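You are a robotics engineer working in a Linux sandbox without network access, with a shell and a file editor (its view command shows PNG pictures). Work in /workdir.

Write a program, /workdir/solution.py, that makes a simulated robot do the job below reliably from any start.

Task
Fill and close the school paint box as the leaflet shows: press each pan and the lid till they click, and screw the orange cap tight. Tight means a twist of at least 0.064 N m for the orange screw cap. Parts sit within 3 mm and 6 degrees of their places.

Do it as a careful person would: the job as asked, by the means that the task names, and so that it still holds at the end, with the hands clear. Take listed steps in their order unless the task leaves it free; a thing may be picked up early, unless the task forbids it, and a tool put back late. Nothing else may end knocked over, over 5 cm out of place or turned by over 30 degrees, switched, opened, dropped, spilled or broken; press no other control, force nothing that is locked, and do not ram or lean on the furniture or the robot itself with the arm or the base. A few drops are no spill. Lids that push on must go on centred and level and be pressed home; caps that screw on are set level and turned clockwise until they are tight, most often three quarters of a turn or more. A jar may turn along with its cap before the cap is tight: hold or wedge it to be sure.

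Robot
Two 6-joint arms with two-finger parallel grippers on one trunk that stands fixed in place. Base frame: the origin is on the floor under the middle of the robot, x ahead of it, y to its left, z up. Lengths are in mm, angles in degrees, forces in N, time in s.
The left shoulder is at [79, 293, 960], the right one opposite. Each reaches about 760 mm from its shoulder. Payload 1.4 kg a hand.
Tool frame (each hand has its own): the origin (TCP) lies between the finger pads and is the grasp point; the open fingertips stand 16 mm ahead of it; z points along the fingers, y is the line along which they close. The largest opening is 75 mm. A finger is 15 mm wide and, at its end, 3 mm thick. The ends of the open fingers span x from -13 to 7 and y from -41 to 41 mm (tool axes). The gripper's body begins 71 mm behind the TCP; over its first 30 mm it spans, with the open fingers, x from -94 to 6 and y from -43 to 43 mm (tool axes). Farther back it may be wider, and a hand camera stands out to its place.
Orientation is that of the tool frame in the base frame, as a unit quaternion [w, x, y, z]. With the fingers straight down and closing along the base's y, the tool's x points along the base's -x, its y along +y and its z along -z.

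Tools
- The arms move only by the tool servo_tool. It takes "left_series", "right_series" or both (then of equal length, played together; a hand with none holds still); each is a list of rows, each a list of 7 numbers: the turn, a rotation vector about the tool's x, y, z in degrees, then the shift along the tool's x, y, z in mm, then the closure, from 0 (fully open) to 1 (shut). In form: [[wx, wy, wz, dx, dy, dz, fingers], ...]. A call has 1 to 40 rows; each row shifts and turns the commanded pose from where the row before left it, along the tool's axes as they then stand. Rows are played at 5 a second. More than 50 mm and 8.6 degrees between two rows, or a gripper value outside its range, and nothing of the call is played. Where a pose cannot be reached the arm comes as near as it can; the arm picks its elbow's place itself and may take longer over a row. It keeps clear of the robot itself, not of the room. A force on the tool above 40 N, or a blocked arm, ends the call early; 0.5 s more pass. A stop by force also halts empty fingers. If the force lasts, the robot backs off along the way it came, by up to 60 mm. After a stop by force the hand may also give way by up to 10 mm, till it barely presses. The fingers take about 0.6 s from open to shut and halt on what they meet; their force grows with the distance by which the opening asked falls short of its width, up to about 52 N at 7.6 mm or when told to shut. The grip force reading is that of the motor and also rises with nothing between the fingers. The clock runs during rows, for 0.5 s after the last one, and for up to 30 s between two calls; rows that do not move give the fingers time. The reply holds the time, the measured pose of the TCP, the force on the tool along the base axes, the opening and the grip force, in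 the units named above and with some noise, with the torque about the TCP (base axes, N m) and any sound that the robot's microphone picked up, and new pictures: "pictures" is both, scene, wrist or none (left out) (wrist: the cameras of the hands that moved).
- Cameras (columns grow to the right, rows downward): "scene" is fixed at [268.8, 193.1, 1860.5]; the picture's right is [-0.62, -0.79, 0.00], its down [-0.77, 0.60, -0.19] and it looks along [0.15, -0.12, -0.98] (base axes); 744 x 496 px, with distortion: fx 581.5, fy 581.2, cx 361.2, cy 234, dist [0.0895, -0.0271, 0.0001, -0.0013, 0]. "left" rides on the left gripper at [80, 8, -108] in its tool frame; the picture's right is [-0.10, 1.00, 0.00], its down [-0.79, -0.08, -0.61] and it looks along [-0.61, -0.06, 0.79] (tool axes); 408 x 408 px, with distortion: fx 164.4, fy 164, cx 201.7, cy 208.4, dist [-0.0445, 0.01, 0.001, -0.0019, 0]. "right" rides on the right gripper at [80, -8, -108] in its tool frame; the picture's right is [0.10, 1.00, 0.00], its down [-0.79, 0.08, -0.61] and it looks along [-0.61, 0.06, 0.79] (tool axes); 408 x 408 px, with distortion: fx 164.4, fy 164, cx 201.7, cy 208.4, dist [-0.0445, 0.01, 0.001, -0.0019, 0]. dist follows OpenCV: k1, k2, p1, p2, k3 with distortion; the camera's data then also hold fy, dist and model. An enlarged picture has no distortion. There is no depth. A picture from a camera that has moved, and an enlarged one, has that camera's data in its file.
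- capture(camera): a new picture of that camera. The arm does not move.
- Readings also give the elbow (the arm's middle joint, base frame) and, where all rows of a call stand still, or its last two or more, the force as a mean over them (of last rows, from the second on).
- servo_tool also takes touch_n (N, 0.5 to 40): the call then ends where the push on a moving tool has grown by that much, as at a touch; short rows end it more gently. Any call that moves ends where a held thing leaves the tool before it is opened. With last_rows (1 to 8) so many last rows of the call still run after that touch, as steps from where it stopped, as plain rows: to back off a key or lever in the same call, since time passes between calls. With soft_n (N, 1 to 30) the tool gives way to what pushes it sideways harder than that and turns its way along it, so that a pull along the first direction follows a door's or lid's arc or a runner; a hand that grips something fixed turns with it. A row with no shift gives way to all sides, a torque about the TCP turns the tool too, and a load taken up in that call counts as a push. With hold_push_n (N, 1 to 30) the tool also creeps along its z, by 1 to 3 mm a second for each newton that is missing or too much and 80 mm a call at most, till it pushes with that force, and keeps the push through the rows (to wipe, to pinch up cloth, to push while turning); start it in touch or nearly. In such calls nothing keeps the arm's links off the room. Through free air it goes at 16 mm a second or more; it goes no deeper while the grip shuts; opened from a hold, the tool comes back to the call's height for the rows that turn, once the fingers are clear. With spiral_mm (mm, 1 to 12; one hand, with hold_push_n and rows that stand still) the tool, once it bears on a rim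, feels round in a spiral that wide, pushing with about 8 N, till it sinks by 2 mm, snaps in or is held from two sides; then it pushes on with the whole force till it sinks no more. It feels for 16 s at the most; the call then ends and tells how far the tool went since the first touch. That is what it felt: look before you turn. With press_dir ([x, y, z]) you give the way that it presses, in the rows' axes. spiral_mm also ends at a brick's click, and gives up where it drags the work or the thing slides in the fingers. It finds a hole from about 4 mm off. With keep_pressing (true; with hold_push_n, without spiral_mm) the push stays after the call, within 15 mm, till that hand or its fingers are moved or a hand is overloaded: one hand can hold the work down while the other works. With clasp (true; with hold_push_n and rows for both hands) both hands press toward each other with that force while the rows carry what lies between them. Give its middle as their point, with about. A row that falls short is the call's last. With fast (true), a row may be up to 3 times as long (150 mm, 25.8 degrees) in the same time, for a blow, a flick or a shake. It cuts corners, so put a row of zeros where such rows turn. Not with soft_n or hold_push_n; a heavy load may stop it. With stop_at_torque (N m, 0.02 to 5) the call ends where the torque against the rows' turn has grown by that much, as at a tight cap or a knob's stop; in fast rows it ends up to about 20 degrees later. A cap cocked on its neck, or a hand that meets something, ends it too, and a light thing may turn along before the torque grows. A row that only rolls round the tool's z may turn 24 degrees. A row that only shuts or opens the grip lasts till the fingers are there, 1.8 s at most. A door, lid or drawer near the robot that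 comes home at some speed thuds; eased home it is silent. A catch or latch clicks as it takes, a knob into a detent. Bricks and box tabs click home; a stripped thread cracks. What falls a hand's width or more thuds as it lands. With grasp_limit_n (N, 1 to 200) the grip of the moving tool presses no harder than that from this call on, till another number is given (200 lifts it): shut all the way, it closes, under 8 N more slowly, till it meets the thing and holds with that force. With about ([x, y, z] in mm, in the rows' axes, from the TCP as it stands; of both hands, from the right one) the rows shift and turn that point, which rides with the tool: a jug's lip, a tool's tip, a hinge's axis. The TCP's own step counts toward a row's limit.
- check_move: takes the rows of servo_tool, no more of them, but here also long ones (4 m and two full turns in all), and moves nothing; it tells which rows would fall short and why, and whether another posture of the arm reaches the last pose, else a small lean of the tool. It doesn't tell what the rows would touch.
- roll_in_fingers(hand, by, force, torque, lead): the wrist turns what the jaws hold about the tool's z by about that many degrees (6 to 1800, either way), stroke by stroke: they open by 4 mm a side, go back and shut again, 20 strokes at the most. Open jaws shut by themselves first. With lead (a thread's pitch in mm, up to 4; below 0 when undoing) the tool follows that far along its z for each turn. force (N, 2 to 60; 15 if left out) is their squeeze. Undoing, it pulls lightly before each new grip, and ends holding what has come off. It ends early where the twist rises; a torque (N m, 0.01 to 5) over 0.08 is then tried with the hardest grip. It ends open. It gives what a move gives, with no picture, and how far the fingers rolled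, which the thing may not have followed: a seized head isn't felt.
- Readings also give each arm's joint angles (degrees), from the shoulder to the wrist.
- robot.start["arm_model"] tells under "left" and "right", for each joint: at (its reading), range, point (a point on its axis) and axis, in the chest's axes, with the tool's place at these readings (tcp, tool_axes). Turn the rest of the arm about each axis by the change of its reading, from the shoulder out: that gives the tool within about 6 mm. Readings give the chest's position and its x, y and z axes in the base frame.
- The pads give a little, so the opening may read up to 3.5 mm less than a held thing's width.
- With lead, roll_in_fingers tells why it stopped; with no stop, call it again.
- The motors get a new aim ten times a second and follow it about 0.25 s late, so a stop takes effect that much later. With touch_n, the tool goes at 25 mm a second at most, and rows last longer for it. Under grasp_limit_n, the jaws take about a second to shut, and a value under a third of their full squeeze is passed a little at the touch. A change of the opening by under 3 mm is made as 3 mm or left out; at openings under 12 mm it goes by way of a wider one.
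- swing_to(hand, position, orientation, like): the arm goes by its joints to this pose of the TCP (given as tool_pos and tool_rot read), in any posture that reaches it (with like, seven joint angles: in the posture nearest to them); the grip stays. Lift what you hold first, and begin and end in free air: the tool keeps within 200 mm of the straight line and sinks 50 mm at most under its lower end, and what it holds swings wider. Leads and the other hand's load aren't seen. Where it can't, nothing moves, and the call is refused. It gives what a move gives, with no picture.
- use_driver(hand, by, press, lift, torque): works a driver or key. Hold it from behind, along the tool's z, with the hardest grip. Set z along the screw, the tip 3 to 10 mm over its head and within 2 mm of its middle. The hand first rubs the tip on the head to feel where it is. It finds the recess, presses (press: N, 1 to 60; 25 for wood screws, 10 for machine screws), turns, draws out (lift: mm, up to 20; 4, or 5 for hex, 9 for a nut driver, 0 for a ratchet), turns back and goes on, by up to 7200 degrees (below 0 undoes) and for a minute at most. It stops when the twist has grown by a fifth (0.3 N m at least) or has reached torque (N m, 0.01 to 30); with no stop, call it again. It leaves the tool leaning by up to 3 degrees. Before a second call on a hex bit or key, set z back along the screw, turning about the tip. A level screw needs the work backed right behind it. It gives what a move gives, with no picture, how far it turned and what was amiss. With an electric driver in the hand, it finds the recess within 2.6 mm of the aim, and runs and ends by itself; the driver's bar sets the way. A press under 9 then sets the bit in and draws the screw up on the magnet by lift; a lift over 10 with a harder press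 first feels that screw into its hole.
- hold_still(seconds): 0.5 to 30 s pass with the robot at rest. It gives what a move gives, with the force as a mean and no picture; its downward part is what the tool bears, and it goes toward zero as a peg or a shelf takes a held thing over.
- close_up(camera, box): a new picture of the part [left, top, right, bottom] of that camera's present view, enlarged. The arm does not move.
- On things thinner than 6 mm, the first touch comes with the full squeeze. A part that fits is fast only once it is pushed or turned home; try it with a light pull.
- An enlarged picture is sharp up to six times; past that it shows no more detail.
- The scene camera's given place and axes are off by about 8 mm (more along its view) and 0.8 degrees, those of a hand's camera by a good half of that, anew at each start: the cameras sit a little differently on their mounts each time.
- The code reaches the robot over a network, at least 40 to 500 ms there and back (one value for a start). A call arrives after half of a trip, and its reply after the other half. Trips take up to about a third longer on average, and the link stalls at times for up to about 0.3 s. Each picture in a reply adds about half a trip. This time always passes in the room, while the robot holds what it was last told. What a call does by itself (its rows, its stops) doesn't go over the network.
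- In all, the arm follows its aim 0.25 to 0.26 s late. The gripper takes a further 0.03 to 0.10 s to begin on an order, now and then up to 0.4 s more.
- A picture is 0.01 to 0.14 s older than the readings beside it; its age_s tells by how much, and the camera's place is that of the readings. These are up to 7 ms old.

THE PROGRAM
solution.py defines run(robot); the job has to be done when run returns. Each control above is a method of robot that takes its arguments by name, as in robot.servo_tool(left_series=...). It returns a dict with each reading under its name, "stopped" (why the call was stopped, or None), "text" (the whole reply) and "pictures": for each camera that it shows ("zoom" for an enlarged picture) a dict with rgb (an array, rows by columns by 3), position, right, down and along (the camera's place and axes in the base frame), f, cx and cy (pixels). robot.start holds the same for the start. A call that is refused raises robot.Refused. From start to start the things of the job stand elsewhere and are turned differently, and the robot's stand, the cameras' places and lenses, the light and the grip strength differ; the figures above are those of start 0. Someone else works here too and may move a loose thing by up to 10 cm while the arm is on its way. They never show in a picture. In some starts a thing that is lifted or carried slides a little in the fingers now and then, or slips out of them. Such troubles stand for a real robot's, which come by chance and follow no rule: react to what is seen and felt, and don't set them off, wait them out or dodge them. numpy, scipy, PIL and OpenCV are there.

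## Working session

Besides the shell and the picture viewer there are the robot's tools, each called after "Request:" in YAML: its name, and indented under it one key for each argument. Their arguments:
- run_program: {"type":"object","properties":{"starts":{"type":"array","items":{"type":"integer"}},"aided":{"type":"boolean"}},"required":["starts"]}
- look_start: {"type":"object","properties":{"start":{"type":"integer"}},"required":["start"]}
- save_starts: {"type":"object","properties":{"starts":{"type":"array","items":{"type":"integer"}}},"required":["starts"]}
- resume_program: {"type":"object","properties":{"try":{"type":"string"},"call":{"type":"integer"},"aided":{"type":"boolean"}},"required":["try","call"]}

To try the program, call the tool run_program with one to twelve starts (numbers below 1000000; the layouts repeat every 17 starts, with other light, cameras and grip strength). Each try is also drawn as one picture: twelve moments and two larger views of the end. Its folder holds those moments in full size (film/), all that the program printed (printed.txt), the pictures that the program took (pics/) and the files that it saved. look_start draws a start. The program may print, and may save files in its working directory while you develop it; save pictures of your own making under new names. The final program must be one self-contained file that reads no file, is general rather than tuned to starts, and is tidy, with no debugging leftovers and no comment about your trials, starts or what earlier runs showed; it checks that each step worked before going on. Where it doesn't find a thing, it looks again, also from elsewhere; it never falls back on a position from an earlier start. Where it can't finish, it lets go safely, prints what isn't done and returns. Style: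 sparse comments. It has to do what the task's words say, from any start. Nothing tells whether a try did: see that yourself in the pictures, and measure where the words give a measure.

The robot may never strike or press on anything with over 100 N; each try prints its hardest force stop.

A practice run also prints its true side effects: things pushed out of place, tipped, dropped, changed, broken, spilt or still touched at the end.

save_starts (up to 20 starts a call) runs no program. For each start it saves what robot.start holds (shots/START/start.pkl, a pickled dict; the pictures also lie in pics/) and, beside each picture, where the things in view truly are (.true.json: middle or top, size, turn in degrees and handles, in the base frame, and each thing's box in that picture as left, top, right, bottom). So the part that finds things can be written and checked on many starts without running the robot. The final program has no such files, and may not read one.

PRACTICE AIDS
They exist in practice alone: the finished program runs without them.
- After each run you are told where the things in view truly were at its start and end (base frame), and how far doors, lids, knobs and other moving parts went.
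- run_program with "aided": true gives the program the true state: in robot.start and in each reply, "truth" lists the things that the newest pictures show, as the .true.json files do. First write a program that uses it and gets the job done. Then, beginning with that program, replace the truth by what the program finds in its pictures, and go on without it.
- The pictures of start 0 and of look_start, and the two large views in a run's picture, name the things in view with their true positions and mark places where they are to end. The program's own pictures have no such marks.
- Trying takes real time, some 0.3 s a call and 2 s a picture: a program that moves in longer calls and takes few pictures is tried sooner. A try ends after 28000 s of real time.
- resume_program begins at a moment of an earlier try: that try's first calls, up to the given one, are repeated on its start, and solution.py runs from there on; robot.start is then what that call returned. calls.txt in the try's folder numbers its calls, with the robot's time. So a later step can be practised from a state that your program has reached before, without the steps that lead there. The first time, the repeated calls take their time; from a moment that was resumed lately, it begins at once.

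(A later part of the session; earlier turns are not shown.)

```bash
cd /workdir && cat src/55_grasp.py src/57_steps.py src/58_plan.py src/60_bench.py
```

```text
# ---------------------------------------------------------------- ways to hold a part

PAD = np.array([(x, 0, z) for z in np.arange(TIP - 0.5, 3, -1.0) for x in np.arange(-16, 6, 1.0)
                if np.interp(-z, -FINGER[:, 0], FINGER[:, 1]) < x < 5])
NIP = np.array([0, 0, TIP - 4.5])
TURN_STEP = 7.5


YAWS, TILTS = np.arange(-180, 180, 15), np.arange(-37.5, 53, TURN_STEP)
RESTS = turned_up(np.r_[np.eye(3), -np.eye(3)], 15)  # row 6 * yaw + face


def tightness(clearance):
    return np.where(clearance > 1, 2 * np.exp(-(np.maximum(clearance, 1) - 1) / 1.5), np.inf)


def settling(shape, up):
    """For directions in a part's frame that point up: the face that ends on top, and a cost for the fall onto it."""
    reach = np.sort(abs(up) / shape.half, -1)
    axis = (abs(up) / shape.half).argmax(-1)
    face = axis + 3 * (np.take_along_axis(up, axis[..., None], -1)[..., 0] < 0)
    slope, tall = reach[..., 1] / reach[..., 2], shape.half[axis] / shape.half.min()
    return face, np.where((slope < 0.56) & (tall < 2.7), 3 * slope + 0.5 * (tall - 1), np.inf), slope < 0.01


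class Grasps:
    """Tool poses in a part's frame that pinch its body, with the width held and a cost for a poor hold.

    The stances are the pairs of a grasp and a tilt of the hand with which the part can be put on flat ground.
    """

    def __init__(self, shape):
        rows = [row for face in shape.pieces[0].faces() for row in self.pinches(shape, *face)]
        self.tools, self.widths, self.costs = map(np.array, zip(*rows))
        self.kinds = np.array([np.argmax(angle_between(RESTS, rest, shape.turns) < DEG) for rest in RESTS])
        hands, holds = facing(0, TILTS), inv(self.tools)
        turns = hands @ holds[:, None, :3, :3]
        face, fall, level = settling(shape, turns[..., 2, :])
        lowest = (apply(holds, np.concatenate(shape.hulls)) @ hands[:, 2].T).min(1)
        cost = fall + tightness((hand_points(30) @ hands[:, 2].T).min(0) - lowest)
        self.grasp, self.tilt = pairs = np.nonzero(np.isfinite(cost))
        self.stance_costs, self.level = cost[pairs].astype(np.float32), level[pairs]
        nearness = np.einsum("pij,rij->pr", turns[pairs], RESTS) - 9 * (np.arange(len(RESTS)) % 6 != face[pairs][:, None])
        self.rests = self.kinds[(nearness.argmax(1) + 6 * YAWS[:, None] // 15) % len(RESTS)]

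    @staticmethod
    def pinches(shape, axis, width, flat):
        close, u, v = np.roll(np.eye(3), -axis, 0)
        spots = [0 * X] + [way * k for way in (u, v, -u, -v) for k in abs(way) @ flat - np.arange(-1, 8, 1.5) if k > 1]
        sides = (1,) if (shape.turns @ close @ close).min() < -0.99 else (1, -1)
        hand = hand_points(width)
        for side, angle in itertools.product(sides, np.arange(0, 360, TURN_STEP) * DEG):
            ahead = rot(close, angle) @ u
            turn = np.c_[np.cross(side * close, ahead), side * close, ahead]
            for spot in spots + [-ahead * k for k in (-3, 2)]:
                pad = (PAD - NIP) @ turn.T + spot
                touch = np.clip((flat - abs(pad)).min(1) / 2 + 0.5, 0, 1)
                middle = touch @ pad / max(touch.sum(), 1)
                cost = 3 * max(0, 1 - touch.sum() / min(90, 2 * (flat @ u) * (flat @ v))) + norm(middle[:2]) / 8
                if cost < 2.6:
                    tool = pose(turn, shape.pieces[0].centre + spot - turn @ NIP)
                    points = apply(tool, hand)
                    inside = [((points > hull.min(0) - 1) & (points < hull.max(0) + 1)).all(1).any() for hull in shape.hulls[1:]]
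                    if not any(inside):
                        yield tool, width, cost


grasps_of = functools.cache(Grasps)


def way_out(tool):
    """The direction nearest to straight up in which the open fingers can leave a part."""
    closing = tool[..., :3, 1]
    return unit(Z - closing * closing[..., 2:])


def backed(tool, distance):
    return pose(tool[..., :3, :3], tool[..., :3, 3] + distance * way_out(tool))


def strain(arm, tools, widths, terrain, gaps, spare=0.0):
    """The cost of having the tool at these poses: infinite if out of reach or if the hand does not fit in.

    The hand has to fit with the jaws opened past the widths by each of the gaps but the last, which is only wished for.
    """
    widths, cost = np.broadcast_to(widths, tools.shape[:-2]), np.full(tools.shape[:-2], np.inf)
    margin, down = np.full(cost.shape, -1.0), tools[..., 2, 2] < -0.5
    margin[down] = arm.room(tools[down])[1] - spare
    for width in np.unique(widths):
        some = (margin > 0) & (widths == width)
        poses = tools[some]
        *needed, wished = (terrain.clearance(apply(poses, hand_points(min(width + extra, OPEN)))) for extra in gaps)
        cost[some] = (tightness(np.min(needed, 0)) + np.minimum(tightness(wished) / 2, 1.2) + 2 * np.exp(-margin[some] / 5)
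                      + 2 * (1 + poses[:, 2, 2]) + 4 * abs(poses[:, 2, 1]))
    return cost


# ---------------------------------------------------------------- the leaflet's steps

# goal: the part's pose in the box; depth: how far it goes into its place; grip: the squeeze that it is held with.
Step = collections.namedtuple("Step", "name shape goal depth grip")
ACROSS = rot(Z, np.pi / 2)
STEPS = [Step(colour + " pan", PAN, pose(ACROSS, (x, y, 12.5)), 5, 40)
         for colour, (x, y) in zip(PAINTS, itertools.product(PAN_ROWS, PAN_COLUMNS))]
STEPS += [Step("water well", WELL, pose(None, (39, -88, 17.65)), 8, 25),
          Step("cap", CAP, pose(None, (39, -88, 30)), 6.5, 15),
          Step("brush", BRUSH, pose(rot(X, -np.pi / 2), (BRUSH_LINE, 28, 17.5)), 7, 15),
          Step("eraser", ERASER, pose(ACROSS, (-51, -88, 12.5)), 4, 15),
          Step("dabber", DABBER, pose(ACROSS, (-9, -88, 14)), 5, 8),
          Step("lid", LID, pose(None, (0, 0, 24)), 5.5, 50)]
CLICKING = (PAN, LID)


# ---------------------------------------------------------------- planning transfers

TRANSFER = 3.5  # the cost of picking a part up once more


def slant(tools):
    """The cost of fitting a part in with the hand leaning, when the camera sees the box at a flat angle."""
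    return (np.arccos(np.clip(-tools[..., 2, 2], -1, 1)) / (30 * DEG)) ** 3


def free_spots(terrain, shape, near, most=14):
    """Places on the board with room to put a part down, beginning with those nearest to a point."""
    room = int(norm(np.sort(shape.half)[1:])) + 7
    spots = grid(BOARD[0] + room, BOARD[1] - room, 0, 6.0).reshape(-1, 3)
    spots = spots[terrain.widened(room).at(spots) < 1]
    spots, kept = spots[np.argsort(norm(spots - near))], []
    while len(spots) and len(kept) < most:
        kept.append(spots[0])
        spots = spots[norm(spots - spots[0]) > 35 + 4 * len(kept)]
    return np.reshape(kept, (-1, 3))


class Plan:
    """The cheapest chain of transfers that takes a part to its goal.

    On the way the part may be put down on the board, to be turned over or taken up by the other hand.
    togo holds the cost that remains from each free spot and way of resting there.
    """

    def __init__(self, arms, terrain, shape, goal):
        self.arms, self.shape, self.grasps = arms, shape, grasps_of(shape)
        self.terrain, self.roomy, self.goals = terrain, terrain.widened(3), goal @ pose(shape.turns)
        self.spots = free_spots(terrain, shape, apply(inv(arms[0].cal.box), [(430, 0, 752)])[0])
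        grasps, turns = self.grasps, facing(YAWS[:, None], TILTS)
        tools = self.goals[:, None] @ grasps.tools
        self.finish = np.array([(strain(arm, tools, grasps.widths, terrain, (1, 7), 2) + slant(tools)).min(0) for arm in arms])
        tools = pose(turns, self.spots[:, None, None] + 16 * Z - turns @ NIP)
        hands = np.array([strain(arm, tools, grasps.widths.max(), self.roomy, (10, 16), 6) for arm in arms], np.float32)
        stances = hands[..., grasps.tilt] + grasps.stance_costs
        self.togo = np.full((len(self.spots), len(RESTS)), np.inf, np.float32)
        for _ in range(4):
            self.onward = self.best_for_grasps((stances + self.togo[:, grasps.rests]).min((1, 2), initial=np.inf))
            held = np.minimum(self.finish, self.onward) + grasps.costs + TRANSFER
            taken = (stances[..., grasps.level] + held[:, None, None, grasps.grasp[grasps.level]]).min(0)
            for togo, costs in zip(self.togo, taken):
                np.minimum.at(togo, grasps.rests[:, grasps.level].ravel(), costs.ravel().astype(np.float32))

    def best_for_grasps(self, costs):
        best = np.full(self.finish.shape, np.inf)
        for row, values in zip(best, costs):
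            np.minimum.at(row, self.grasps.grasp, values.astype(float))
        return best

    def first_grasp(self, place, direct=True, shun=()):
        """The arm to begin with, the part's pose as that grasp counts it, and the grasp's number."""
        grasps, places = self.grasps, place @ pose(self.shape.turns)
        tools = places[:, None] @ grasps.tools
        costs = np.array([strain(arm, tools, grasps.widths, self.roomy, (0, 7, 14)) for arm in self.arms])
        costs += ((np.minimum(self.finish, self.onward) if direct else self.onward) + grasps.costs)[:, None]
        for arm, failed in shun:
            costs[self.arms.index(arm)] += 0.5 + 2.5 * np.exp(-(norm(tools[..., :3, :3] - failed[:3, :3]).max(-1) / 0.4) ** 2)
        side, turn, grasp = np.unravel_index(costs.argmin(), costs.shape)
        self.cost = costs.min()
        if not np.isfinite(self.cost):
            raise Failure(f"no hand can take the {self.shape.name} to its place")
        return self.arms[side], places[turn], grasp

    def to_goal(self, arm, hold, width):
        """The cost of taking the held part to its goal, and its pose there."""
        tools = self.goals @ inv(hold)
        costs = strain(arm, pose(None, Z) @ tools, width, self.terrain, (0, 7), -3) + slant(tools)
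        return costs.min(), self.goals[costs.argmin()]

    def to_spot(self, part):
        """The cost of going on by way of the board, and the held part's pose as it is put down there."""
        arm, hold, width = part.holder, part.hold, part.width
        closing = hold[1, :3]
        turns = RESTS[:, None] @ rot(closing, np.arange(-45, 46, TURN_STEP) * DEG)
        face, fall, _ = settling(self.shape, turns[..., 2, :])
        rest, lean = np.nonzero((face == np.arange(len(RESTS))[:, None] % 6) & np.isfinite(fall) & (abs(turns @ closing)[..., 2] < 0.3))
        turns = turns[rest, lean]
        heights = -(turns[:, 2] @ np.concatenate(self.shape.hulls).T).min(1)
        places = pose(turns, self.spots[:, None] + heights[:, None] * Z)
        costs = strain(arm, places @ inv(hold), width, self.roomy, (0, 10, 16), 2) + fall[rest, lean]
        costs += np.minimum(self.togo[:, self.grasps.kinds[rest]], 99)
        if not np.isfinite(costs).any():
            return np.inf, part.pose
        return costs.min(), places[np.unravel_index(costs.argmin(), costs.shape)]


# ---------------------------------------------------------------- the bench and what is on it

IN_FRONT = (500.0, 40.0, 752.0)  # the middle of the table area in which the box is looked for


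class Part:
    """A loose part: where it lies, or which arm holds it and how, and the colours seen of its paint."""

    def __init__(self, shape, place):
        self.shape, self.pose = shape, place
        self.holder, self.width, self.home, self.paints = None, 0.0, False, []
        self.hold, self.first_hold, self.views = None, None, []

    @property
    def spot(self):
        return self.pose[:3, 3]

    def cover(self, terrain):
        for hull in self.shape.hulls:
            terrain.add(apply(self.pose, hull))

    def unlikeness(self, other):
        return norm(np.median(self.paints, 0) - np.median(other.paints, 0)) if self.paints and other.paints else 0.3

    def note_paint(self, view, place):
        paint = paint_seen(view, place) if self.shape is PAN else None
        if paint is not None:
            self.paints.append(paint)


class Bench:
    """Both arms, and what is known of the things in front of them."""

    def __init__(self, robot):
        self.robot, self.parts = robot, []
        self.arms = [Arm(robot, hand, pose(None, IN_FRONT)) for hand in HANDS]
        self.fixed = furniture(pose(None, IN_FRONT))
        self.ceiling = 60.0  # how high things that are not yet found may stand

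    def terrain(self, without=None):
        terrain = self.fixed.copy()
        for part in self.parts:
            if part is not without and part.holder is None:
                part.cover(terrain)
        return terrain

    def airspace(self):
        terrain = self.terrain().widened(10)
        return Terrain(np.maximum(terrain.height, self.ceiling)) if self.missing() else terrain

    def held(self):
        return next((part for part in self.parts if part.holder), None)

    def missing(self):
        have = collections.Counter(part.shape for part in self.parts)
        return list((collections.Counter(step.shape for step in STEPS) - have).elements())

    def park(self, arm):
        side = SIDE[arm.hand]
        if not arm.parked:
            arm.travel(inv(arm.cal.box) @ pose(facing(side * 50, 10), (245, side * 520, 930)), self.airspace(), opening=OPEN)
        arm.parked = True

    def use(self, arm):
        for other in self.arms:
            if other is not arm:
                self.park(other)
        arm.parked = False
        return arm

    def nearest_arm(self, point):
        return self.arms[int(apply(self.arms[0].cal.box, [point])[0, 1] < 0)]

    def go_and_see(self, arm, point, distance, earlier=(), lean=-Z):
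        """Takes the arm to where it sees the point, steeply and unlike the earlier lines of sight."""
        terrain, options = self.airspace(), []
        for scale, slant in itertools.product((1, 1.3, 1.7), (20, 5)):
            tools, sight, way = arm.vantages(point, scale * distance, terrain, slant)
            cost = 3 * (1 - sight @ lean) + way / 300 + 1.2 * (scale - 1) + (slant < 20) * 0.1
            for before in earlier:
                cost += 2 * np.exp(-(norm(sight - before) / 0.4) ** 2)
            options += zip(cost, tools, sight)
        if not options:
            raise Failure("there is no place to look from")
        _, tool, sight = min(options, key=lambda option: option[0])
        self.use(arm).travel(tool, terrain, opening=OPEN)
        return sight

    def landmarks(self, view):
        """The edges of the box and of the pans that have clicked into it, as far as no part hides them."""
        pans = [part for part in self.parts if part.home and part.shape is PAN]
        frames = BOX_EDGES
        for pan in pans:
            frames = frames[(abs(frames.points - pan.spot)[:, :2] > np.divide(PAN_SLOT, 2) + 0.5).any(1)]
        cakes = [PAN.edges(view, pan.pose).placed(pan.pose) for pan in pans]
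        edges = Edges.join([frames] + [cake[cake.points[:, 2] > 17.5][::2] for cake in cakes])
        for part in self.parts:
            place = view.tool @ part.hold if part.holder is view.arm else part.pose
            if norm(place[:2, 3]) < 220:
                edges = edges[~part.shape.hides(place, view.eye, edges.points + 0.7 * unit(view.eye - edges.points))]
        return edges

    def sight_box(self, arm, middle=None, radius=0.0, learn=True):
        """A picture of the box or a part of it, with the camera's pose corrected by it if view.sure."""
        view = arm.look(corners((-62, -110, 10), (62, 110, 10)), 5) if middle is None else arm.look(middle, radius)
        view.sure = arm.find_box(view, self.landmarks(view), learn)
        return view

    def locate_box(self):
        earlier = []
        for arm, shift in zip(self.arms * 3, (0, 0, 150, -150, 300, -300)):
            earlier.append(self.go_and_see(arm, shift * Y, 380, earlier))
            wide = arm.look(shift * Y, 260)
            for guess in box_guesses(wide, 200 + abs(shift), 3.0):
                close = arm.look(apply(guess, corners((-62, -110, 10), (62, 110, 10))), 25)
                fit = Fit(lambda *_: BOX_EDGES, [close], guess, sigmas(15, 4), (10, 8, 6, 4, 2, 1, 1))
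                if fit.share > 0.75 and fit.support > 100:
                    box = pose(None, IN_FRONT + fit.pose[:3, 3] * (1, 1, 0))
                    for each in self.arms:
                        each.cal.box = box
                    self.fixed = furniture(box)
                    return
        raise Failure("the box was not found")

    def start_up(self):
        for arm in self.arms:
            self.park(arm)
            arm.find_fingers()
        self.locate_box()
        for arm in self.arms:
            earlier = []
            for distance in (260, 200, 380, 200, 260):
                earlier.append(self.go_and_see(arm, 0 * X, distance, earlier))
                self.sight_box(arm)
            if len(arm.cal.sightings) < 3:
                raise Failure(f"the {arm.hand} camera does not make out the box")

    def two_views(self, point, distance, radius):
        arm, earlier, views = self.nearest_arm(point), [], []
        for _ in range(2):
            earlier.append(self.go_and_see(arm, point, distance, earlier))
            views.append(arm.look(point, radius))
        return views

    def add(self, shape, views, fit):
        """Takes a part into the list, unless it is there already."""
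        if any(norm(part.spot - fit.pose[:3, 3]) < 12 for part in self.parts):
            return
        part = Part(shape, fit.pose)
        for k, view in enumerate(views):
            part.note_paint(view, fit.seen_by(view, k))
        if shape not in self.missing():
            twins = [other for other in self.parts if other.shape is shape and not other.home]
            if not twins:
                return
            self.parts.remove(min(twins, key=part.unlikeness))
        self.parts.append(part)

    def inspect(self, point):
        views = self.two_views(point, 210, 42)
        found = identify(views, point)
        if found:
            self.add(found[0], views, found[1])

    def explained(self, point):
        """Whether a known part, or the box, accounts for edges around this point."""
        inside = [abs(apply(inv(part.pose), [point])[0]) < part.shape.half + 9 for part in self.parts]
        return (abs(point[:2]) < BOX_HALF + 12).all() or any(flags.all() for flags in inside)

    def scan(self, points, least=0.35, earlier=()):
        """Looks at the table around these points, and inspects what it finds there until no part is missing."""
        tiles = []
        for point in points:
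            arm = self.nearest_arm(point)
            self.go_and_see(arm, point, 300, earlier)
            if norm(point) < 300:
                self.sight_box(arm)
            tiles.append((arm.look(point, 125), point))
        for view, _ in tiles:
            view.cam = view.arm.cal.camera(view.q)
        for shape in STREAKS:
            streaks = [streak(view, point, 150, *STREAKS[shape][:2]) for view, point in tiles if shape in self.missing()]
            for length, place in sorted(streaks, key=lambda found: -found[0])[:3]:
                if length and shape in self.missing():
                    radius = norm(shape.half) + 15
                    views = self.two_views(place[:3, 3], 2 * radius, radius)
                    fit = fit_long(shape, views, place[:3, 3])
                    if fit and fit.share > 0.55:
                        self.add(shape, views, fit)
        spots = [(score * (0.6 if point[0] < -232 else 1), point) for view, middle in tiles
                 for score, point in enclosed_spots(view, middle, 150) if -260 < point[0] < 165]
        queue = []
        for score, point in sorted(spots, key=lambda spot: -spot[0]):
            if score > least and not self.explained(point) and all(norm(point - other) > 24 for other in queue):
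                queue.append(point)
        count = len(self.missing())
        for point in sorted(queue[:count], key=lambda p: p[1]) + queue[count:count + 8]:
            if any(shape in SKETCHES for shape in self.missing()) and not self.explained(point):
                self.inspect(point)

    def survey(self):
        """Searches the whole table, each time from other places, until all parts are found."""
        for shift, least, earlier in ((0, 0.35, ()), (75, 0.25, [-Z]), (-40, 0.2, [unit(X - Z)])):
            if self.missing():
                rows = [y + shift for y in (380, 230, 80, -80, -230, -380)] + [-455] * (shift > 0)
                self.scan([np.array([x, y, 0.0]) for y in rows for x in (-145, 40)], least, earlier)
        if self.missing():
            raise Failure("not found: " + ", ".join(shape.name for shape in self.missing()))
        self.ceiling = 30.0

    def look_again(self, part):
        """Finds a part anew that is not, or may not be, as it was last seen."""
        self.parts = [other for other in self.parts if other is not part]
        point = part.spot * (1, 1, 0) + 6 * Z
        if part.shape in SKETCHES:
            self.inspect(point)
        for offsets in ([0 * X], [90 * Y, -90 * Y]):
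            if self.missing():
                self.scan([point + offset for offset in offsets])
        self.survey()

    def part_for(self, step):
        """The part that a step asks for. Pans are told apart by matching all their colours at once."""
        parts = [part for part in self.parts if part.shape is step.shape and not part.home]
        if step.shape is not PAN:
            return parts[0]
        names = list(PAINTS)[-len(parts):]
        costs = [[norm(np.median(part.paints, 0) - PAINTS[name]) ** 2 if part.paints else 0 for part in parts] for name in names]
        return parts[linear_sum_assignment(costs)[1][0]]
```

```bash
cd /workdir && cat src/70_job.py; cat dev/dbg.py dev/z8.py dev/build.py; cat dev/lib.py
```

```text
# ---------------------------------------------------------------- the job

HOVER = 3.0  # how far above the rim of its place a part is lined up
TAPS = [0.62 * np.sqrt(k) * rot(Z, 2.4 * k) @ X for k in (0, *range(18))]  # where it is aimed on each further try


def widest_opening(tool, width, terrain, gaps):
    """The widest of the openings, each a gap more than the width, at which the fingers meet nothing new."""
    room = [terrain.clearance(apply(tool, hand_points(width + extra))) for extra in (0, *gaps)]
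    fitting = itertools.takewhile(lambda k: room[k + 1] > min(room[0] - 1, 0), range(len(gaps)))
    return min(width + gaps[max(fitting, default=0)], OPEN)


def is_in_place(place, step):
    shape, miss = step.shape, place[:3, 3] - step.goal[:3, 3]
    if shape in (CAP, BRUSH):
        angle = np.arccos(min(place[:3, 2] @ step.goal[:3, 2], 1))
    else:
        angle = angle_between(place[:3, :3], step.goal[:3, :3], shape.turns)
    return norm(miss[:2]) < 3 and -5 < miss[2] < 2.5 and angle < min(6 * DEG, 3 / shape.half.max())


class Job:
    def __init__(self, robot):
        self.bench, self.done = Bench(robot), []

    def carry_out(self):
        self.bench.start_up()
        self.bench.survey()
        for step in STEPS:
            self.fit_in(step)
            self.done.append(step)

    def fit_in(self, step):
        """Moves the step's part, one transfer at a time, until it is home."""
        bench, failed, part, troubled = self.bench, [], None, False
        for _ in range(14):
            try:
                if troubled:
                    self.recover(part)
                part, troubled = bench.held() or bench.part_for(step), False
                if part.holder or step.shape in CLICKING or not is_in_place(part.pose, step):
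                    self.transfer(part, step, failed)
                elif step.shape is CAP:
                    self.tighten(part)
                else:
                    part.pose, part.home = step.goal, True
                if part.home:
                    return
            except Setback:
                troubled = True
        raise Failure(f"the {step.name} does not go in")

    def transfer(self, part, step, failed):
        """Takes a part to its goal, or else to a spot on the board from which that is easier."""
        plan = self.plan_for(part, step)
        if not part.holder and not self.take(part, plan, step, failed):
            return
        direct, goal = plan.to_goal(part.holder, part.hold, part.width)
        known = part is self.bench.part_for(step) and (part.shape is not PAN or part.paints)
        if not (known and direct <= min(plan.to_spot(part)[0], 99) and self.insert(part, plan, step, goal)):
            self.put_down(part, plan)

    def plan_for(self, part, step):
        for arm in self.bench.arms:
            arm.cal.unpin()
        return Plan(self.bench.arms, self.bench.terrain(part), part.shape, step.goal)

    def recover(self, part):
        for arm in self.bench.arms:
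            if not arm.parked:
                if part.holder is arm and arm.opening < part.width - 7:
                    part.holder, part.pose = None, arm.tool @ part.hold
                if part.holder is not arm and arm.asked == 0:
                    arm.let_go(min(max(arm.opening + 6, 20), OPEN))
                arm.slide(raised(arm.tool, 35), pace=12, may_stop=True)
        if not part.holder:
            self.bench.look_again(part)

    @staticmethod
    def find(arm, part, place, first=False):
        """The pose in which the arm's camera sees a part that is expected at a place."""
        corners_, spread = apply(place, part.shape.corners), sigmas((4, 4, 2.5), (2, 2, 5))
        view = arm.look(corners_, 12 if first else 6)
        fit = track(part.shape, view, place, spread, Z)
        if first and fit.share < 0.65:
            view = arm.look(corners_, 30)
            fit = track(part.shape, view, place, 1.5 * spread, Z, reach=25)
        stranger = Part(part.shape, fit.pose)
        stranger.note_paint(view, fit.pose)
        if fit.share < 0.5 or (norm(gap(place, fit.pose)[:3]) > 10 and part.unlikeness(stranger) > 0.3):
            raise Setback("the part is not where it was")
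        part.paints += stranger.paints
        return fit.pose

    def take(self, part, plan, step, failed):
        """Picks a part up. Returns False if, seen from close by, it lies so that another grasp is needed."""
        arm, place, number = plan.first_grasp(part.pose, part.shape is not PAN or bool(part.paints), failed)
        grasp, part.width = plan.grasps.tools[number], plan.grasps.widths[number]
        failed.append((arm, place @ grasp))
        opening = widest_opening(place @ grasp, part.width, plan.roomy, (7, 10, 14))
        self.bench.use(arm).travel(backed(place @ grasp, 32), self.bench.airspace(), opening=opening)
        expected, place = place, self.find(arm, part, place, True)
        if norm(gap(expected, place)[3:]) > 12 * DEG or arm.room(place @ grasp)[1] < -4:
            part.pose = place
            return False
        for height in (12, 0, 0):
            if norm(gap(arm.tool, place @ grasp)[:3]) < 1.2:
                break
            arm.slide(backed(place @ grasp, height), pace=10 if height else 4)
            arm.settle(1.0)
            place = self.find(arm, part, place)
        arm.grip(0, grasp_limit_n=step.grip)
        if abs(arm.opening - part.width + 1.5) > 4.5:
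            arm.let_go(opening)
            raise Setback("the fingers missed the part")
        part.pose, part.holder, part.views = place, arm, []
        part.hold = part.first_hold = moved(inv(grasp), gap(inv(grasp), inv(arm.tool) @ place) * (1, 0, 1, 0, 1, 0))
        arm.slide(raised(arm.cal.tool(arm.goal), 30), pace=12)
        self.check_hold(part)
        failed.pop()
        return True

    def check_hold(self, part):
        """Measures how the part sits between the fingers, from all pictures since it last slid.

        The pictures tell little of its distance, so it is taken to slide only up or down.
        """
        arm, model = part.holder, unhidden(part.shape, self.bench.terrain())
        if arm.opening < part.width - 7:
            raise Setback("the part has slipped out")
        view = arm.look(apply(arm.tool @ part.hold, part.shape.corners), 7)
        view.cam, view.frame = arm.cal.mount(), view.tool
        across = np.r_[np.cross(Y, unit(part.hold[:3, 3] - view.eye)), 0, 0, 0]
        spread = np.diag(sigmas(0.4, (0.7, 2.5, 0.7)) ** 2) + np.outer(across, across)
        steady = Fit(model, [view], part.hold, spread, (1.5, 1, 0.7))
        if steady.share < 0.8:
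            down = np.r_[view.tool[2, :3] * (4, 0, 4), 0, 0, 0]
            loose = spread + np.outer(down, down) + np.diag(sigmas(0, (0, 8, 0)) ** 2)
            slid = track(part.shape, view, part.hold, loose, Y, model)
            if slid.share > 0.6 and slid.merit > steady.merit + 0.2 * steady.count:
                part.hold, part.first_hold, part.views = slid.pose, slid.pose, []
        part.views = part.views[-3:] + [view]
        part.hold = Fit(model, part.views, part.hold, spread, (1.5, 1, 0.7), part.first_hold).pose

    def bring(self, part, place):
        carried = apply(part.hold, part.shape.rim)
        part.holder.travel(place @ inv(part.hold), self.bench.airspace(), carried, above=20)
        self.check_hold(part)

    def release(self, part, terrain, gaps):
        """Lets go and rises in stages, opening wider as the room allows, so that nothing is lifted along."""
        arm = part.holder
        part.pose, part.holder = arm.tool @ part.hold, None
        arm.let_go(widest_opening(arm.tool, part.width, terrain, gaps))
        for height in (5, 7, 20):
            wedged = arm.opening > arm.asked + 1.5
            wider = widest_opening(arm.tool, part.width, terrain, (*gaps, 20))
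            arm.rise(height, opening=max(wider, arm.opening + 4 if wedged else arm.asked))

    def put_down(self, part, plan):
        arm = part.holder
        arm.cal.unpin()
        place = plan.to_spot(part)[1]
        self.bring(part, raised(place, 24))
        arm.slide(raised(place, 3) @ inv(part.hold), pace=6)
        arm.touch_down()
        self.release(part, plan.roomy, (7, 10, 16))
        part.pose = raised(part.pose, place[2, 3] - part.spot[2])
        if np.sort(abs(part.pose[2, :3]))[1] > 0.12:
            self.bench.look_again(part)

    def sight(self, arm, place, radius, learn=False):
        """A picture of the box around a place, which also pins the arm's calibration to it."""
        view = self.bench.sight_box(arm, place[:3, 3], radius, learn)
        if view.sure:
            arm.cal.pin(view.q, view.cam)
        return view

    def offset(self, part, place):
        """The step from where the held part is seen to be to the given pose."""
        self.check_hold(part)
        return gap(self.sight(part.holder, place, max(75, norm(part.shape.half))).tool @ part.hold, place)

    def insert(self, part, plan, step, goal):
        """Sets the held part into its place, presses it if it has to click, and lets go. Returns whether it went in."""
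        arm, aims = part.holder, iter(TAPS)
        self.bring(part, raised(goal, 28))
        if not self.sight(arm, goal, 110, True).sure:
            self.sight(arm, goal, 170, True)
        for _ in range(3):
            if not np.isfinite(plan.to_goal(arm, part.hold, part.width)[0]):
                break
            self.line_up(part, raised(goal, step.depth + HOVER))
            clicks = arm.clicks
            if self.feel_in(part, goal, step.depth, itertools.islice(aims, 6)):
                part.home = part.shape in CLICKING and (arm.clicks > clicks or arm.press(goal[:3, 3], (7, 13, 16, 19, 22, 25)))
                if part.home or part.shape not in CLICKING:
                    self.release(part, plan.terrain, (3.5, 5, 7, 10))
                    part.pose = goal if part.home else self.find_in_box(arm, part, goal)
                    return True
            arm.slide(raised(arm.tool, step.depth + 12), pace=6)
            self.check_hold(part)
        return False

    def line_up(self, part, place):
        arm = part.holder
        arm.slide(raised(place, 10) @ inv(part.hold), raised(place, -2) @ inv(part.hold), pace=2.5)
        for _ in range(4):
            miss = self.offset(part, place)
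            if abs(miss[:2]).max() < 0.6 and abs(miss[2]) < 2 and abs(miss[3:]).max() * norm(part.shape.half) < 0.8:
                break
            arm.nudge(0.8 * carry_over(place[:3, 3], arm.tool[:3, 3]) @ miss)
            arm.dip(8)

    def feel_in(self, part, goal, depth, aims):
        """Sets the part down lightly, again and again and aiming anew each time, until it sinks past the rim."""
        arm, floor = part.holder, -0.55 * depth
        arm.dip(0, HOVER + depth + 3)
        for aim in aims:
            miss = self.offset(part, goal)
            if miss[2] > floor and norm(miss[:2]) < 3:
                return True
            floor = min(floor, max(miss[2], -depth - 2) + 0.6 * depth)
            # The part rests on the rim, so its height shows how far off its distance from the camera is.
            sight = unit(goal[:3, 3] - arm.cal.camera(arm.q)[:3, 3])
            miss[:3] += aim - sight * np.clip(miss[2] + depth, -1.5, 1.5) * sight[2] / (sight[2] ** 2 + 0.4)
            arm.nudge(0.8 * carry_over(goal[:3, 3], arm.tool[:3, 3]) @ (miss * (1, 1, 0, 0, 0, 1)))
            arm.dip(depth + 10)
        miss = self.offset(part, goal)
        return miss[2] > floor and norm(miss[:2]) < 3

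    def find_in_box(self, arm, part, place):
        self.sight(arm, place, max(75, norm(part.shape.half)))
        view = arm.look(apply(place, part.shape.corners), 8)
        fit = track(part.shape, view, place, sigmas(2, 4), Z, unhidden(part.shape, self.bench.terrain(part)))
        if fit.share < 0.5:
            raise Setback("the part is not in its place")
        return fit.pose

    def stroke_for(self, cap):
        """The arm and the tool poses, in clockwise order, with which the cap can be turned farthest at a time."""
        grasps, terrain, options = grasps_of(CAP), self.bench.terrain(cap).widened(1), []
        angles = -np.arange(48) * TURN_STEP * DEG
        tools = pose(rot(Z, angles), cap.spot - 2 * Z)[:, None] @ grasps.tools
        for arm in self.bench.arms:
            costs = strain(arm, tools, grasps.widths, terrain, (0, 9, 12), 2) + grasps.costs
            worst = costs
            for length in range(1, 19):
                worst = np.maximum(worst, np.roll(costs, -length, 0))
                first, grasp = np.unravel_index(worst.argmin(), worst.shape)
                options.append((worst.min() + 16 / length, arm, np.roll(tools[:, grasp], -first, 0)[:length + 1]))
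        cost, arm, stroke = min(options, key=lambda option: option[0])
        if not np.isfinite(cost):
            raise Failure("no hand can turn the cap")
        return arm, pose(None, 2 * Z - cap.spot) @ stroke

    def tighten(self, cap):
        """Turns the cap stroke by stroke, with a light push, until it has sunk and resists."""
        arm, stroke = self.stroke_for(cap)
        opening, turned, stops = 2 * CAP.half[0] + 9, 0.0, 0
        self.bench.use(arm).travel(pose(None, cap.spot + 25 * Z) @ stroke[0], self.bench.airspace(), opening=opening)
        cap.pose = pose(None, self.find_in_box(arm, cap, cap.pose)[:3, 3])
        while stops < 2:
            if turned > 1100 * DEG:
                raise Failure("the cap does not get tight")
            for _ in range(3):
                if norm(gap(arm.tool, cap.pose @ stroke[0])[:3]) < 1.2:
                    break
                arm.slide(cap.pose @ stroke[0], pace=6)
                arm.settle()
                fit = track(CAP, arm.look(apply(cap.pose, CAP.corners), 8), cap.pose, sigmas((3, 3, 1.5), 1), Z)
                if fit.share > 0.5:
                    cap.pose = pose(None, fit.pose[:3, 3])
            arm.grip(0, grasp_limit_n=20)
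            start, commands = arm.tool, []
            for arm.goal in arm.cal.joints(cap.pose @ stroke)[0]:
                commands.append(arm.goal + arm.trim + arm.load(-3 * Z, cap.spot))
            arm.play(commands[:1] * 2)
            stop = arm.play(commands[1:] + commands[-1:] * 2, may_stop=True, stop_at_torque=0.16)
            angle = -gap(start, arm.tool)[5]
            turned, stops = turned + angle, stops + 1 if stop else 0
            cap.pose = raised(cap.pose, arm.tool[2, 3] - start[2, 3])
            arm.let_go(opening)
            back = stroke[:max(round(angle / (TURN_STEP * DEG)), 1)][::-1]
            arm.follow(arm.cal.joints(cap.pose @ back)[0])
        arm.rise(32)
        cap.pose, cap.home = self.find_in_box(arm, cap, cap.pose), True

    def stand_clear(self):
        """Puts down whatever is still held, and takes the arms away."""
        troubles, part = (Failure, Setback, self.bench.robot.Refused), self.bench.held()
        if part:
            with contextlib.suppress(*troubles):
                self.put_down(part, self.plan_for(part, STEPS[len(self.done)]))
        for arm in self.bench.arms:
            if arm.asked == 0:
                with contextlib.suppress(*troubles):
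                    arm.touch_down()
                    arm.let_go(min(arm.opening + 8, OPEN))
            with contextlib.suppress(*troubles):
                self.bench.park(arm)


def run(robot):
    job = Job(robot)
    try:
        job.carry_out()
    except (Failure, Setback, robot.Refused) as reason:
        print(f"Stopped: {reason}. Not done:", ", ".join(step.name for step in STEPS[len(job.done):]))
    job.stand_clear()
import pickle,time,inspect as _insp,traceback
np.set_printoptions(precision=1,suppress=True,linewidth=200)
LOG=[]; OUT=open('trace.txt','w',buffering=1); JOB=[None]; CALLS=[0]; BRIEF=[]
def dg(s): return np.r_[s[:3],s[3:]/DEG]
def now(): return max(a.reply['time'] for a in JOB[0].bench.arms) if JOB[0] else 0
def P(*a): print(f'[{now():.0f}|{len(LOG)-1}]',*a,file=OUT)
def B(*a): P('**',*a); BRIEF.append(f'[{now():.0f}] '+' '.join(map(str,a)))
def tl(T): return round(np.arccos(np.clip(-T[2,2],-1,1))/DEG)
def wrap(owner,name,before=None,after=None):
    f=getattr(owner,name) if not isinstance(owner,dict) else owner[name]
    def g(*a,**k):
        if before: before(*a,**k)
        r=f(*a,**k)
        if after: after(r,*a,**k)
        return r
    if isinstance(owner,dict): owner[name]=g
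    else: setattr(owner,name,g)
def callers():
    f=_insp.currentframe(); o=[]
    while f:
        if f.f_code.co_name not in('g','callers','<lambda>','_look','_play','_sb'): o.append(f.f_code.co_name)
        f=f.f_back
    return o
def _v(r,self,pic,cam): self.jpg=cv2.imencode('.jpg',pic['rgb'][...,::-1],[1,95,cv2.IMWRITE_JPEG_SAMPLING_FACTOR,cv2.IMWRITE_JPEG_SAMPLING_FACTOR_444])[1]
wrap(View,'__init__',after=_v)
def _look(v,self,*a,**k):
    v.log=dict(tag='<'.join(callers()[:2]),jpg=v.jpg,bgr=True,f=v.f,centre=v.centre,cam=v.cam,tool=v.tool,opening=v.opening,hand=self.hand,q=v.q,time=self.reply['time'],truth=self.truth); LOG.append(v.log)
wrap(Arm,'look',after=_look)
def _track(f,shape,v,place,*a,**k):
    if 'check_hold' in v.log['tag']: P('   slid?',round(f.share,2),f.count,dg(gap(place,f.pose))); return
    v.log.update(uv=v.pixels(shape.edges(v,f.pose).placed(f.pose).points)[0].astype('f4'),share=f.share,shape=shape.name,start=place,pose=f.pose,fcam=v.cam)
    P('   track',v.log['tag'],round(f.share,2),f.count,dg(gap(place,f.pose)),'open',v.opening)
wrap(globals(),'track',after=_track)
def _ch0(s,part,*a): part.was=part.hold
def _ch(r,s,part,*a):
    v=part.views[-1]; m=unhidden(part.shape,s.bench.terrain()); f=Fit(m,[v],part.hold,sigmas(.001,.001),(.7,))
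    v.log.update(uv=v.pixels(m(v,part.hold).placed(part.hold).points)[0].astype('f4'),share=f.share,shape=part.shape.name,start=part.was,pose=part.hold,first=part.first_hold,fcam=v.cam)
    P('   hold',v.log['tag'][11:],round(f.share,2),f.count,len(part.views),dg(gap(part.was,part.hold)),'open',v.opening)
wrap(Job,'check_hold',before=_ch0,after=_ch)
TRUTH={}
def _listen(r,s,reply):
    for t in reply.get('truth') or []: TRUTH[t['name']]=t
    s.truth=reply.get('truth')
wrap(Arm,'listen',after=_listen)
def _box(ok,self,v,edges,learn=True):
    v.log.update(uv=v.pixels(edges.points)[0].astype('f4'),share=v.fit.share,ok=ok,learn=learn,fcam=v.cam,info=v.fit.info)
    P('   box',self.hand[0],ok,round(v.fit.share,2),v.fit.count,dg(gap(np.eye(4),v.fit.pose)))
wrap(Arm,'find_box',after=_box)
def _id(r,views,point):
    for k,v in enumerate(views):
        v.log.update(spot=point)
        if r: T=r[1].seen_by(v,k); v.log.update(uv=v.pixels(r[0].edges(v,T).placed(T).points)[0].astype('f4'),share=r[1].share,shape=r[0].name,pose=r[1].pose)
    P('  identify',point,r and (r[0].name,round(r[1].share,2),r[1].pose[:3,3],180-tl(r[1].pose)))
wrap(globals(),'identify',after=_id)
def _note(r,self,reply):
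    ex=[l[:110] for l in reply['text'].split('\n') if l and not l.startswith(('time','left_','right_','chest','left joints','right joints'))]
    if JOB[0] and (reply.get('stopped') or any('heard' in e or 'reach' in e for e in ex)): (P if all('snap' in e or 'torque' in e for e in ex) else B)('  !!',self.hand,callers()[2:5],ex)
wrap(Arm,'note',after=_note)
def FM(a): return np.array(a.reply[a.hand+'_wrist_force']),np.array(a.reply[a.hand+'_moment'])*100
wrap(Job,'__init__',after=lambda r,s,robot:JOB.__setitem__(0,s))
STEP=[0]
wrap(Job,'fit_in',before=lambda s,step:(STEP.__setitem__(0,step.name),P('=====',step.name,'cpu',round(time.process_time()))))
wrap(Plan,'first_grasp',after=lambda r,s,place,*a:P('plan',r[0].hand,'at',place[:3,3],'w',s.grasps.widths[r[2]],'tilt',tl(r[1]@s.grasps.tools[r[2]]),'cost',round(s.cost,1),'g',s.grasps.tools[r[2]][:3,3]))
wrap(Job,'take',after=lambda r,s,part,*a:B('replan') if not r else P(' taken',part.holder.opening,'paint',part.paints and (np.median(part.paints,0)*100).round()))
wrap(Job,'bring',before=lambda s,part,place:P(' bring',callers()[0],place[:3,3],'tilt',tl(place@inv(part.hold)),'up',place[2,:3]))
wrap(Job,'insert',after=lambda r,s,part,plan,step,goal:(P if r else B)(' inserted',step.name,r,dg(gap(goal,part.pose))))
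def _off(r,s,part,place,*a,**k):
    LOG[-1].update(part=moved(place,-r),hold=part.hold,vtool=LOG[-1].get('fcam',LOG[-1]['cam'])@inv(part.holder.cal.mount()),step=STEP[0]); P('  offset',callers()[1],dg(r),'F',FM(part.holder)[0])
wrap(Job,'offset',after=_off)
wrap(Arm,'press',after=lambda r,a,*x:P('  pressed clicks',a.clicks,*FM(a)))
wrap(Arm,'let_go',before=lambda a,o:P('  let_go',o,*FM(a),'at',a.tool[:3,3],'yaw',round(np.arctan2(-a.tool[0,1],a.tool[1,1])/DEG),'w',a.opening))
wrap(Bench,'look_again',before=lambda s,part:P(' look_again',part.shape.name,part.spot))
wrap(Bench,'scan',before=lambda s,pts,*a:P(' scan',len(pts),[x.name for x in s.missing()]))
wrap(Job,'stroke_for',after=lambda r,s,cap:P(' stroke',r[0].hand,len(r[1]),tl(r[1][0]),r[1][0][:3,3]))
def _sb(self,*a): Exception.__init__(self,*a); B('SETBACK',STEP[0],str(a[0])[:60],*callers()[1:4])
Setback.__init__=_sb
def save(**kw): pickle.dump(LOG,open('log.pkl','wb'))
_run=run
def run(robot):
    try: _run(robot)
    except Exception: B(traceback.format_exc()[-700:])
    finally:
        save(); print('\n'.join(BRIEF[:8])); print('done',len(JOB[0].done),'cpu',round(time.process_time()),'clicks',sum(a.clicks for a in JOB[0].bench.arms))
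def _sv(r,b):
    if not hasattr(b,'dumped'):
        b.dumped=1; pickle.dump(dict(parts=[(p.shape.name,p.pose,p.paints) for p in b.parts],cal=[(a.cal.box,a.cal.seat,a.cal.values) for a in b.arms]),open('parts.pkl','wb'))
wrap(Bench,'survey',after=_sv)
def carry_out(self):
    self.bench.start_up(); self.bench.survey()
    for step in STEPS[:3]+STEPS[12:]:
        try: self.fit_in(step); self.done.append(step)
        except Failure as e:
            B('FAILED',step.name,e)
            p=self.bench.held()
            if p: self.put_down(p,self.plan_for(p,step))
Job.carry_out=carry_out
import glob,sys
s=''.join(open(f).read() for f in sorted(glob.glob('/workdir/src/[0-9]*.py')))
for f in sys.argv[1:]: s+='\n\n'+open(f).read()
open('/workdir/solution.py','w').write(s); compile(s,'solution.py','exec'); print(len(s.split('\n')),'lines')
import pickle,glob,sys,time,os
sys.path.insert(0,'/workdir/dev')
from mont import *
exec(compile(''.join(open(f).read() for f in sorted(glob.glob('/workdir/src/[0-9]*.py'))),'/workdir/dev/_all.py','exec'))
open('/workdir/dev/_all.py','w').write(''.join(open(f).read() for f in sorted(glob.glob('/workdir/src/[0-9]*.py'))))
np.set_printoptions(precision=2,suppress=True,linewidth=200)
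def rtool(r,h):
    q=r[h+'_tool_rot']; return pose(Rotation.from_quat([*q[1:],q[0]]).as_matrix(),r[h+'_tool_pos'])
def pcam(p):
    return pose(Rotation.from_matrix(np.array([p['right'],p['down'],p['along']]).T).as_matrix(),p['position'])
def load(p): return pickle.load(open(p,'rb'))
def draw(view,edges,scale=2,col=(255,0,0),im=None,g=.7):
    if im is None:
        im=gam(view.rgb.clip(0,255),g); im[view.clear<.5]=(im[view.clear<.5]*.7+[0,30,0]).astype('u1')
        im=cv2.resize(im,None,fx=scale,fy=scale,interpolation=cv2.INTER_CUBIC)
    if edges is not None:
      pts=edges.points if hasattr(edges,'points') else edges
      for u in view.pixels(pts)[0]:
        if abs(u).max()<5000: cv2.circle(im,tuple((((u+.5)*scale-.5)*16).round().astype(int).tolist()),16,col,-1,cv2.LINE_AA,4)
    return im
def dg(s): return np.r_[s[:3],s[3:]/DEG]
def lview(l,block=True):
    if 'rgb' not in l: l['rgb']=cv2.imdecode(l['jpg'],1)[...,::-1 if l.get('bgr') else 1].copy()
    v=View(dict(rgb=l['rgb'],f=l['f'],cx=l['centre'][0]+.5,cy=l['centre'][1]+.5),l['cam']); v.tool=l['tool']; v.opening=l['opening']; v.raw=l['rgb']
    if block: v.block_fingers(l['tool'],l['opening'])
    return v
```

```bash
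cd /workdir && cat dev/w10.py; echo ------; cat dev/w9.py | head -60; echo ------; cat dev/w1.py; echo -----; cat dev/p1.py dev/p2.py; ls dev runs | head -150
```

```text
from w7 import *
LEN=UPPER_ARM+FOREARM
def mE(h,q,p,g):
    lv,tool,axes=lever(h,q); d=C.DROOP+p[:6]+(C.SAG+p[6:12])*lv
    T=chain(h,q+d)[0]; pts=chain(h,q)[2]; arm=pts[:,3]-pts[:,1]; u=np.maximum(LEN-norm(arm),0)
    t=g[0]*(p[3]/DEG+g[2])*(np.cos(q[:,0]) if g[3] else 1)
    T[:,:3,3]-=unit(arm)*(t**2/4/(u+g[1]))[:,None]; return T
for d in D:
    if d['n']==2 and d['hand']=='left': d['S']=[s for s in d['S'] if s[3] not in(4,7,89,177)]
if __name__=='__main__':
  for g in ((0,1,0,0),(3,1,0,0),(4,1,0,0),(4,1,0,1),(4,1,.7,0),(4,1,-.7,0),(5,3,0,0),(5,3,0,1)):
    R=[fit(d,mE,g) for d in D]; c=np.array([r[0] for r in R])
    print(g,c[[1,4,5,7,17,18,19]],c.mean().round(2),'off',R[4][1][6:12]/DEG)
  R=[fit(d,mE,(4,1,0,0)) for d in D]; V=np.array([r[1] for r in R])
  np.set_printoptions(precision=2)
  print('mean',dg(V[:,:6].mean(0)),V[:,6:12].mean(0)/DEG,V[:,12:18].mean(0)/DEG*100,'\nstd',dg(V[:,:6].std(0)),V[:,6:12].std(0)/DEG,V[:,12:18].std(0)/DEG*100)
------
from w8 import *
for k in (4,17):
    d=D[k]; r=fit(D[k+1 if k==4 else k],mD,(1,1,0)); B=pose(rot(Z,r[1][5]),d['box']); print(d['n'],d['hand'])
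    rows=[]
    for q,cam,_,i,w in d['S']:
        T=B@cam@inv(d['mount']); qt,st=joints(d['hand'],T); R=chain(d['hand'],q)[0]; a=rot(Z,-q[0]); g=dg(gap(R,T))
        rows.append((joints(d['hand'],R)[1],i,q/DEG,(qt-q)/DEG,st,a@g[:3],a@g[3:]))
    rows.sort(key=lambda r:r[0])
    for r in rows[::1 if k==4 else 3]: print(r[1],'q',r[2].round(),'dq',r[3],'st',r[0].round(),r[4].round(),'e',r[5],r[6])
------
from lib import *
O=load('dev/inbox.pkl'); G={s.shape.name:s for s in STEPS}
ims=[];lab=[]
for l in O:
    if l['shape'] in sys.argv[1].split(','):
        s=G[l['shape']]; v=lview(l); g=raised(s.goal,-1.3 if s.shape is not CAP else -float(sys.argv[2]))
        im=draw(v,s.shape.edges(v,g).placed(g),1); ims.append(cv2.resize(im,(272,272),interpolation=cv2.INTER_AREA)); lab.append(f"{l['run'][5:]} {l['i']} {l['t'] and (round(l['t']['centre'][2]-752),l['t']['tilt'])}")
mont(ims[:24],'pics/a.png',6,lab)
-----
from lib import *
from lay import layout
from multiprocessing import Pool
cv2.setNumThreads(1)
class FakeArm(Arm):
    def __init__(s,hand,box): s.hand=hand; s.cal=Calibration(hand,box,np.eye(4))
GOALS=[(s.name.split()[0] if s.shape is PAN else s.shape.name,s.shape,s.goal) for s in STEPS]
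def parts_of(s):
    R=[r for r in load('dev/r10.pkl') if r[0]==s]; P={}
    for _,name,p,t,r,c,dt in R:
        if r and (t or r[0]=='cap'):
            sh={x.name:x for x in SKETCHES}[r[0]]; T=r[2].copy(); T[2,3]-=.7; P[name.split()[0] if sh is PAN else sh.name]=Part(sh,T)
    if s==7: P['cap']=Part(CAP,pose(rot(Y,39*DEG),(129,-29,3)))
    P['brush']=Part(BRUSH,pose(rot(X,-np.pi/2),(-75,280,12.4)))
    l={12:((65,376,14),(-5.7,-4,0)),2:((82,368,19),(3,-2,151)),3:((57,304,17.7),(0,0,169)),4:((90,358,15),(-3,0,-86)),7:((80,366,15),(-3,0,-96)),10:((100,390,15),(0,0,-170))}.get(s,((41,285,17.7),(0,0,0)))
    P['lid']=Part(LID,pose(rot(Z,l[1][2]*DEG),l[0])); return P
def tilt(T): return round(np.arccos(-T[2,2])/DEG)
def work(s):
    O=np.array(layout(s)['paint brush']['centre'])+[75,-280,-12]; box=pose(None,O); arms=[FakeArm(h,box) for h in HANDS]; fixed=furniture(box); P=parts_of(s); out=f'{s} {O[:2]}: '; t0=time.time(); n=0; el=0
    for name,sh,goal in GOALS:
        p=P[name]; out+=f'| {name[:3]} '
        for step in range(5):
            ter=fixed.copy(); [o.cover(ter) for o in P.values() if o is not p]; n+=1
            plan=Plan(arms,ter,sh,goal)
            try: a,T,k=plan.first_grasp(p.pose)
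            except Failure: out+='FAIL '; p.pose=goal; break
            G=plan.grasps; H=inv(G.tools[k]); c1,T1=plan.to_goal(a,H,G.widths[k]); p.holder,p.hold,p.width=a,H,G.widths[k]; c2,T2=plan.to_spot(p); p.holder=None; el=max(el,a.room(T@G.tools[k])[0][2]/DEG)
            out+=f'{a.hand[0]}{G.widths[k]:.0f}:{tilt(T@G.tools[k])}>'
            if c1<=c2: out+=f'G{tilt(T1@G.tools[k])}({plan.cost:.1f}) '; p.pose=goal; break
            out+=f'{tilt(T2@G.tools[k])}({plan.cost:.1f}) '; f=settling(sh,T2[2,:3])[0]; R=RESTS[f::6]; R=R[np.einsum('ij,rij->r',T2[:3,:3],R).argmax()]; p.pose=pose(R,(*T2[:2,3],sh.half[f%3]))
    return out+f' n={n} t={time.time()-t0:.0f} elbow {el:.0f}'
if __name__=='__main__':
    for sh in (PAN,WELL,CAP,BRUSH,ERASER,DABBER,LID):
        t=time.time(); G=grasps_of(sh); print(sh.name,len(G.tools),len(G.grasp),round(time.time()-t,1),end='; ')
    with Pool(2) as pool:
        for o in pool.imap(work,map(int,sys.argv[1:])): print(o)
from p1 import *
s=int(sys.argv[1]); name=sys.argv[2]
O=np.array(layout(s)['paint brush']['centre'])+[75,-280,-12]; box=pose(None,O); arms=[FakeArm(h,box) for h in HANDS]; fixed=furniture(box); P=parts_of(s)
for n,sh,goal in GOALS:
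    if n==name: break
    P[n].pose=goal
ter=fixed.copy(); [o.cover(ter) for o in P.values() if o is not P[name]]
plan=Plan(arms,ter,sh,goal); G=plan.grasps
print('finish',np.isfinite(plan.finish).sum(1),'onward',np.isfinite(plan.onward).sum(1),len(plan.spots))
for tag,T in (('goal',goal),('pick',P[name].pose)):
  tools=((T@pose(sh.turns))[:,None]@G.tools).reshape(-1,4,4); w=np.tile(G.widths,len(sh.turns))
  for a in arms:
    m=a.room(tools)[1]; ok=(m>-8)&(tools[:,2,2]<-.5); R={}
    for k in np.where(ok)[0]:
        pts=apply(tools[k],hand_points(w[k]+1)); c=pts[:,2]-ter.at(pts); key=(tilt(tools[k]),round(np.arctan2(-tools[k][0,1],tools[k][1,1])/DEG))
        if key not in R or min(c.min(),m[k])>min(R[key][:2]): R[key]=(round(c.min(),1),round(m[k]),hand_points(w[k]+1)[c.argmin()].round().tolist())
    print(tag,a.hand,R)
dev:
_all.py
ba.py
ba2.py
base.py
body.pkl
build.py
c1.py
c10.py
c2.py
c3.py
c4.py
c5.py
c6.py
c7.py
c8.py
c9.py
cal.pkl
cal2.pkl
cal3.pkl
d1.py
dbg.py
e2.py
e3.py
e4.py
e5.py
inbox.pkl
k1.py
kin.py
kin0.py
l1.py
l2.py
l3.py
l4.py
lay.py
lib.py
mont.py
p1.py
p2.py
r1.py
r10.pkl
r10.py
r2.py
r3.py
r4.py
r5.py
r6.pkl
r6.py
r7.py
r8.py
r9.py
reach.py
s1.py
s2.py
t1.py
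v1.py
v2.py
v3.py
v4.py
v5.py
v6.py
w1.py
w10.py
w2.py
w3.py
w4.py
w5.py
w6.py
w7.py
w8.py
w9.py
x1.py
x2.py
x3.py
x4.py
x5.py
x6.py
xbase.py
y1.py
y2.py
z1.py
z1a.py
z1b.py
z1c.py
z1d.py
z2.py
z3.py
z4.py
z5.py
z6.py
z7.py
z8.py
z9.py

runs:
002_start0
003_start0
004_start5
005_start12
005_start20
005_start3
006_start15
007_start13
007_start16
007_start9
008_start11
008_start2
008_start4
009_start15
010_start15
011_start15
012_start15
013_start15
014_start15
015_start15
016_start15
017_start15
018_start15
019_start11
019_start13
019_start14
019_start5
020_start0
020_start1
020_start10
020_start11
020_start12
020_start2
020_start3
020_start4
020_start7
021_start15
021_start5
022_start15
022_start16
022_start2
022_start4
022_start9
023_start2
023_start4
023_start9
024_start2
024_start4
025_start17
025_start18
025_start2
025_start21
025_start22
025_start24
025_start27
```

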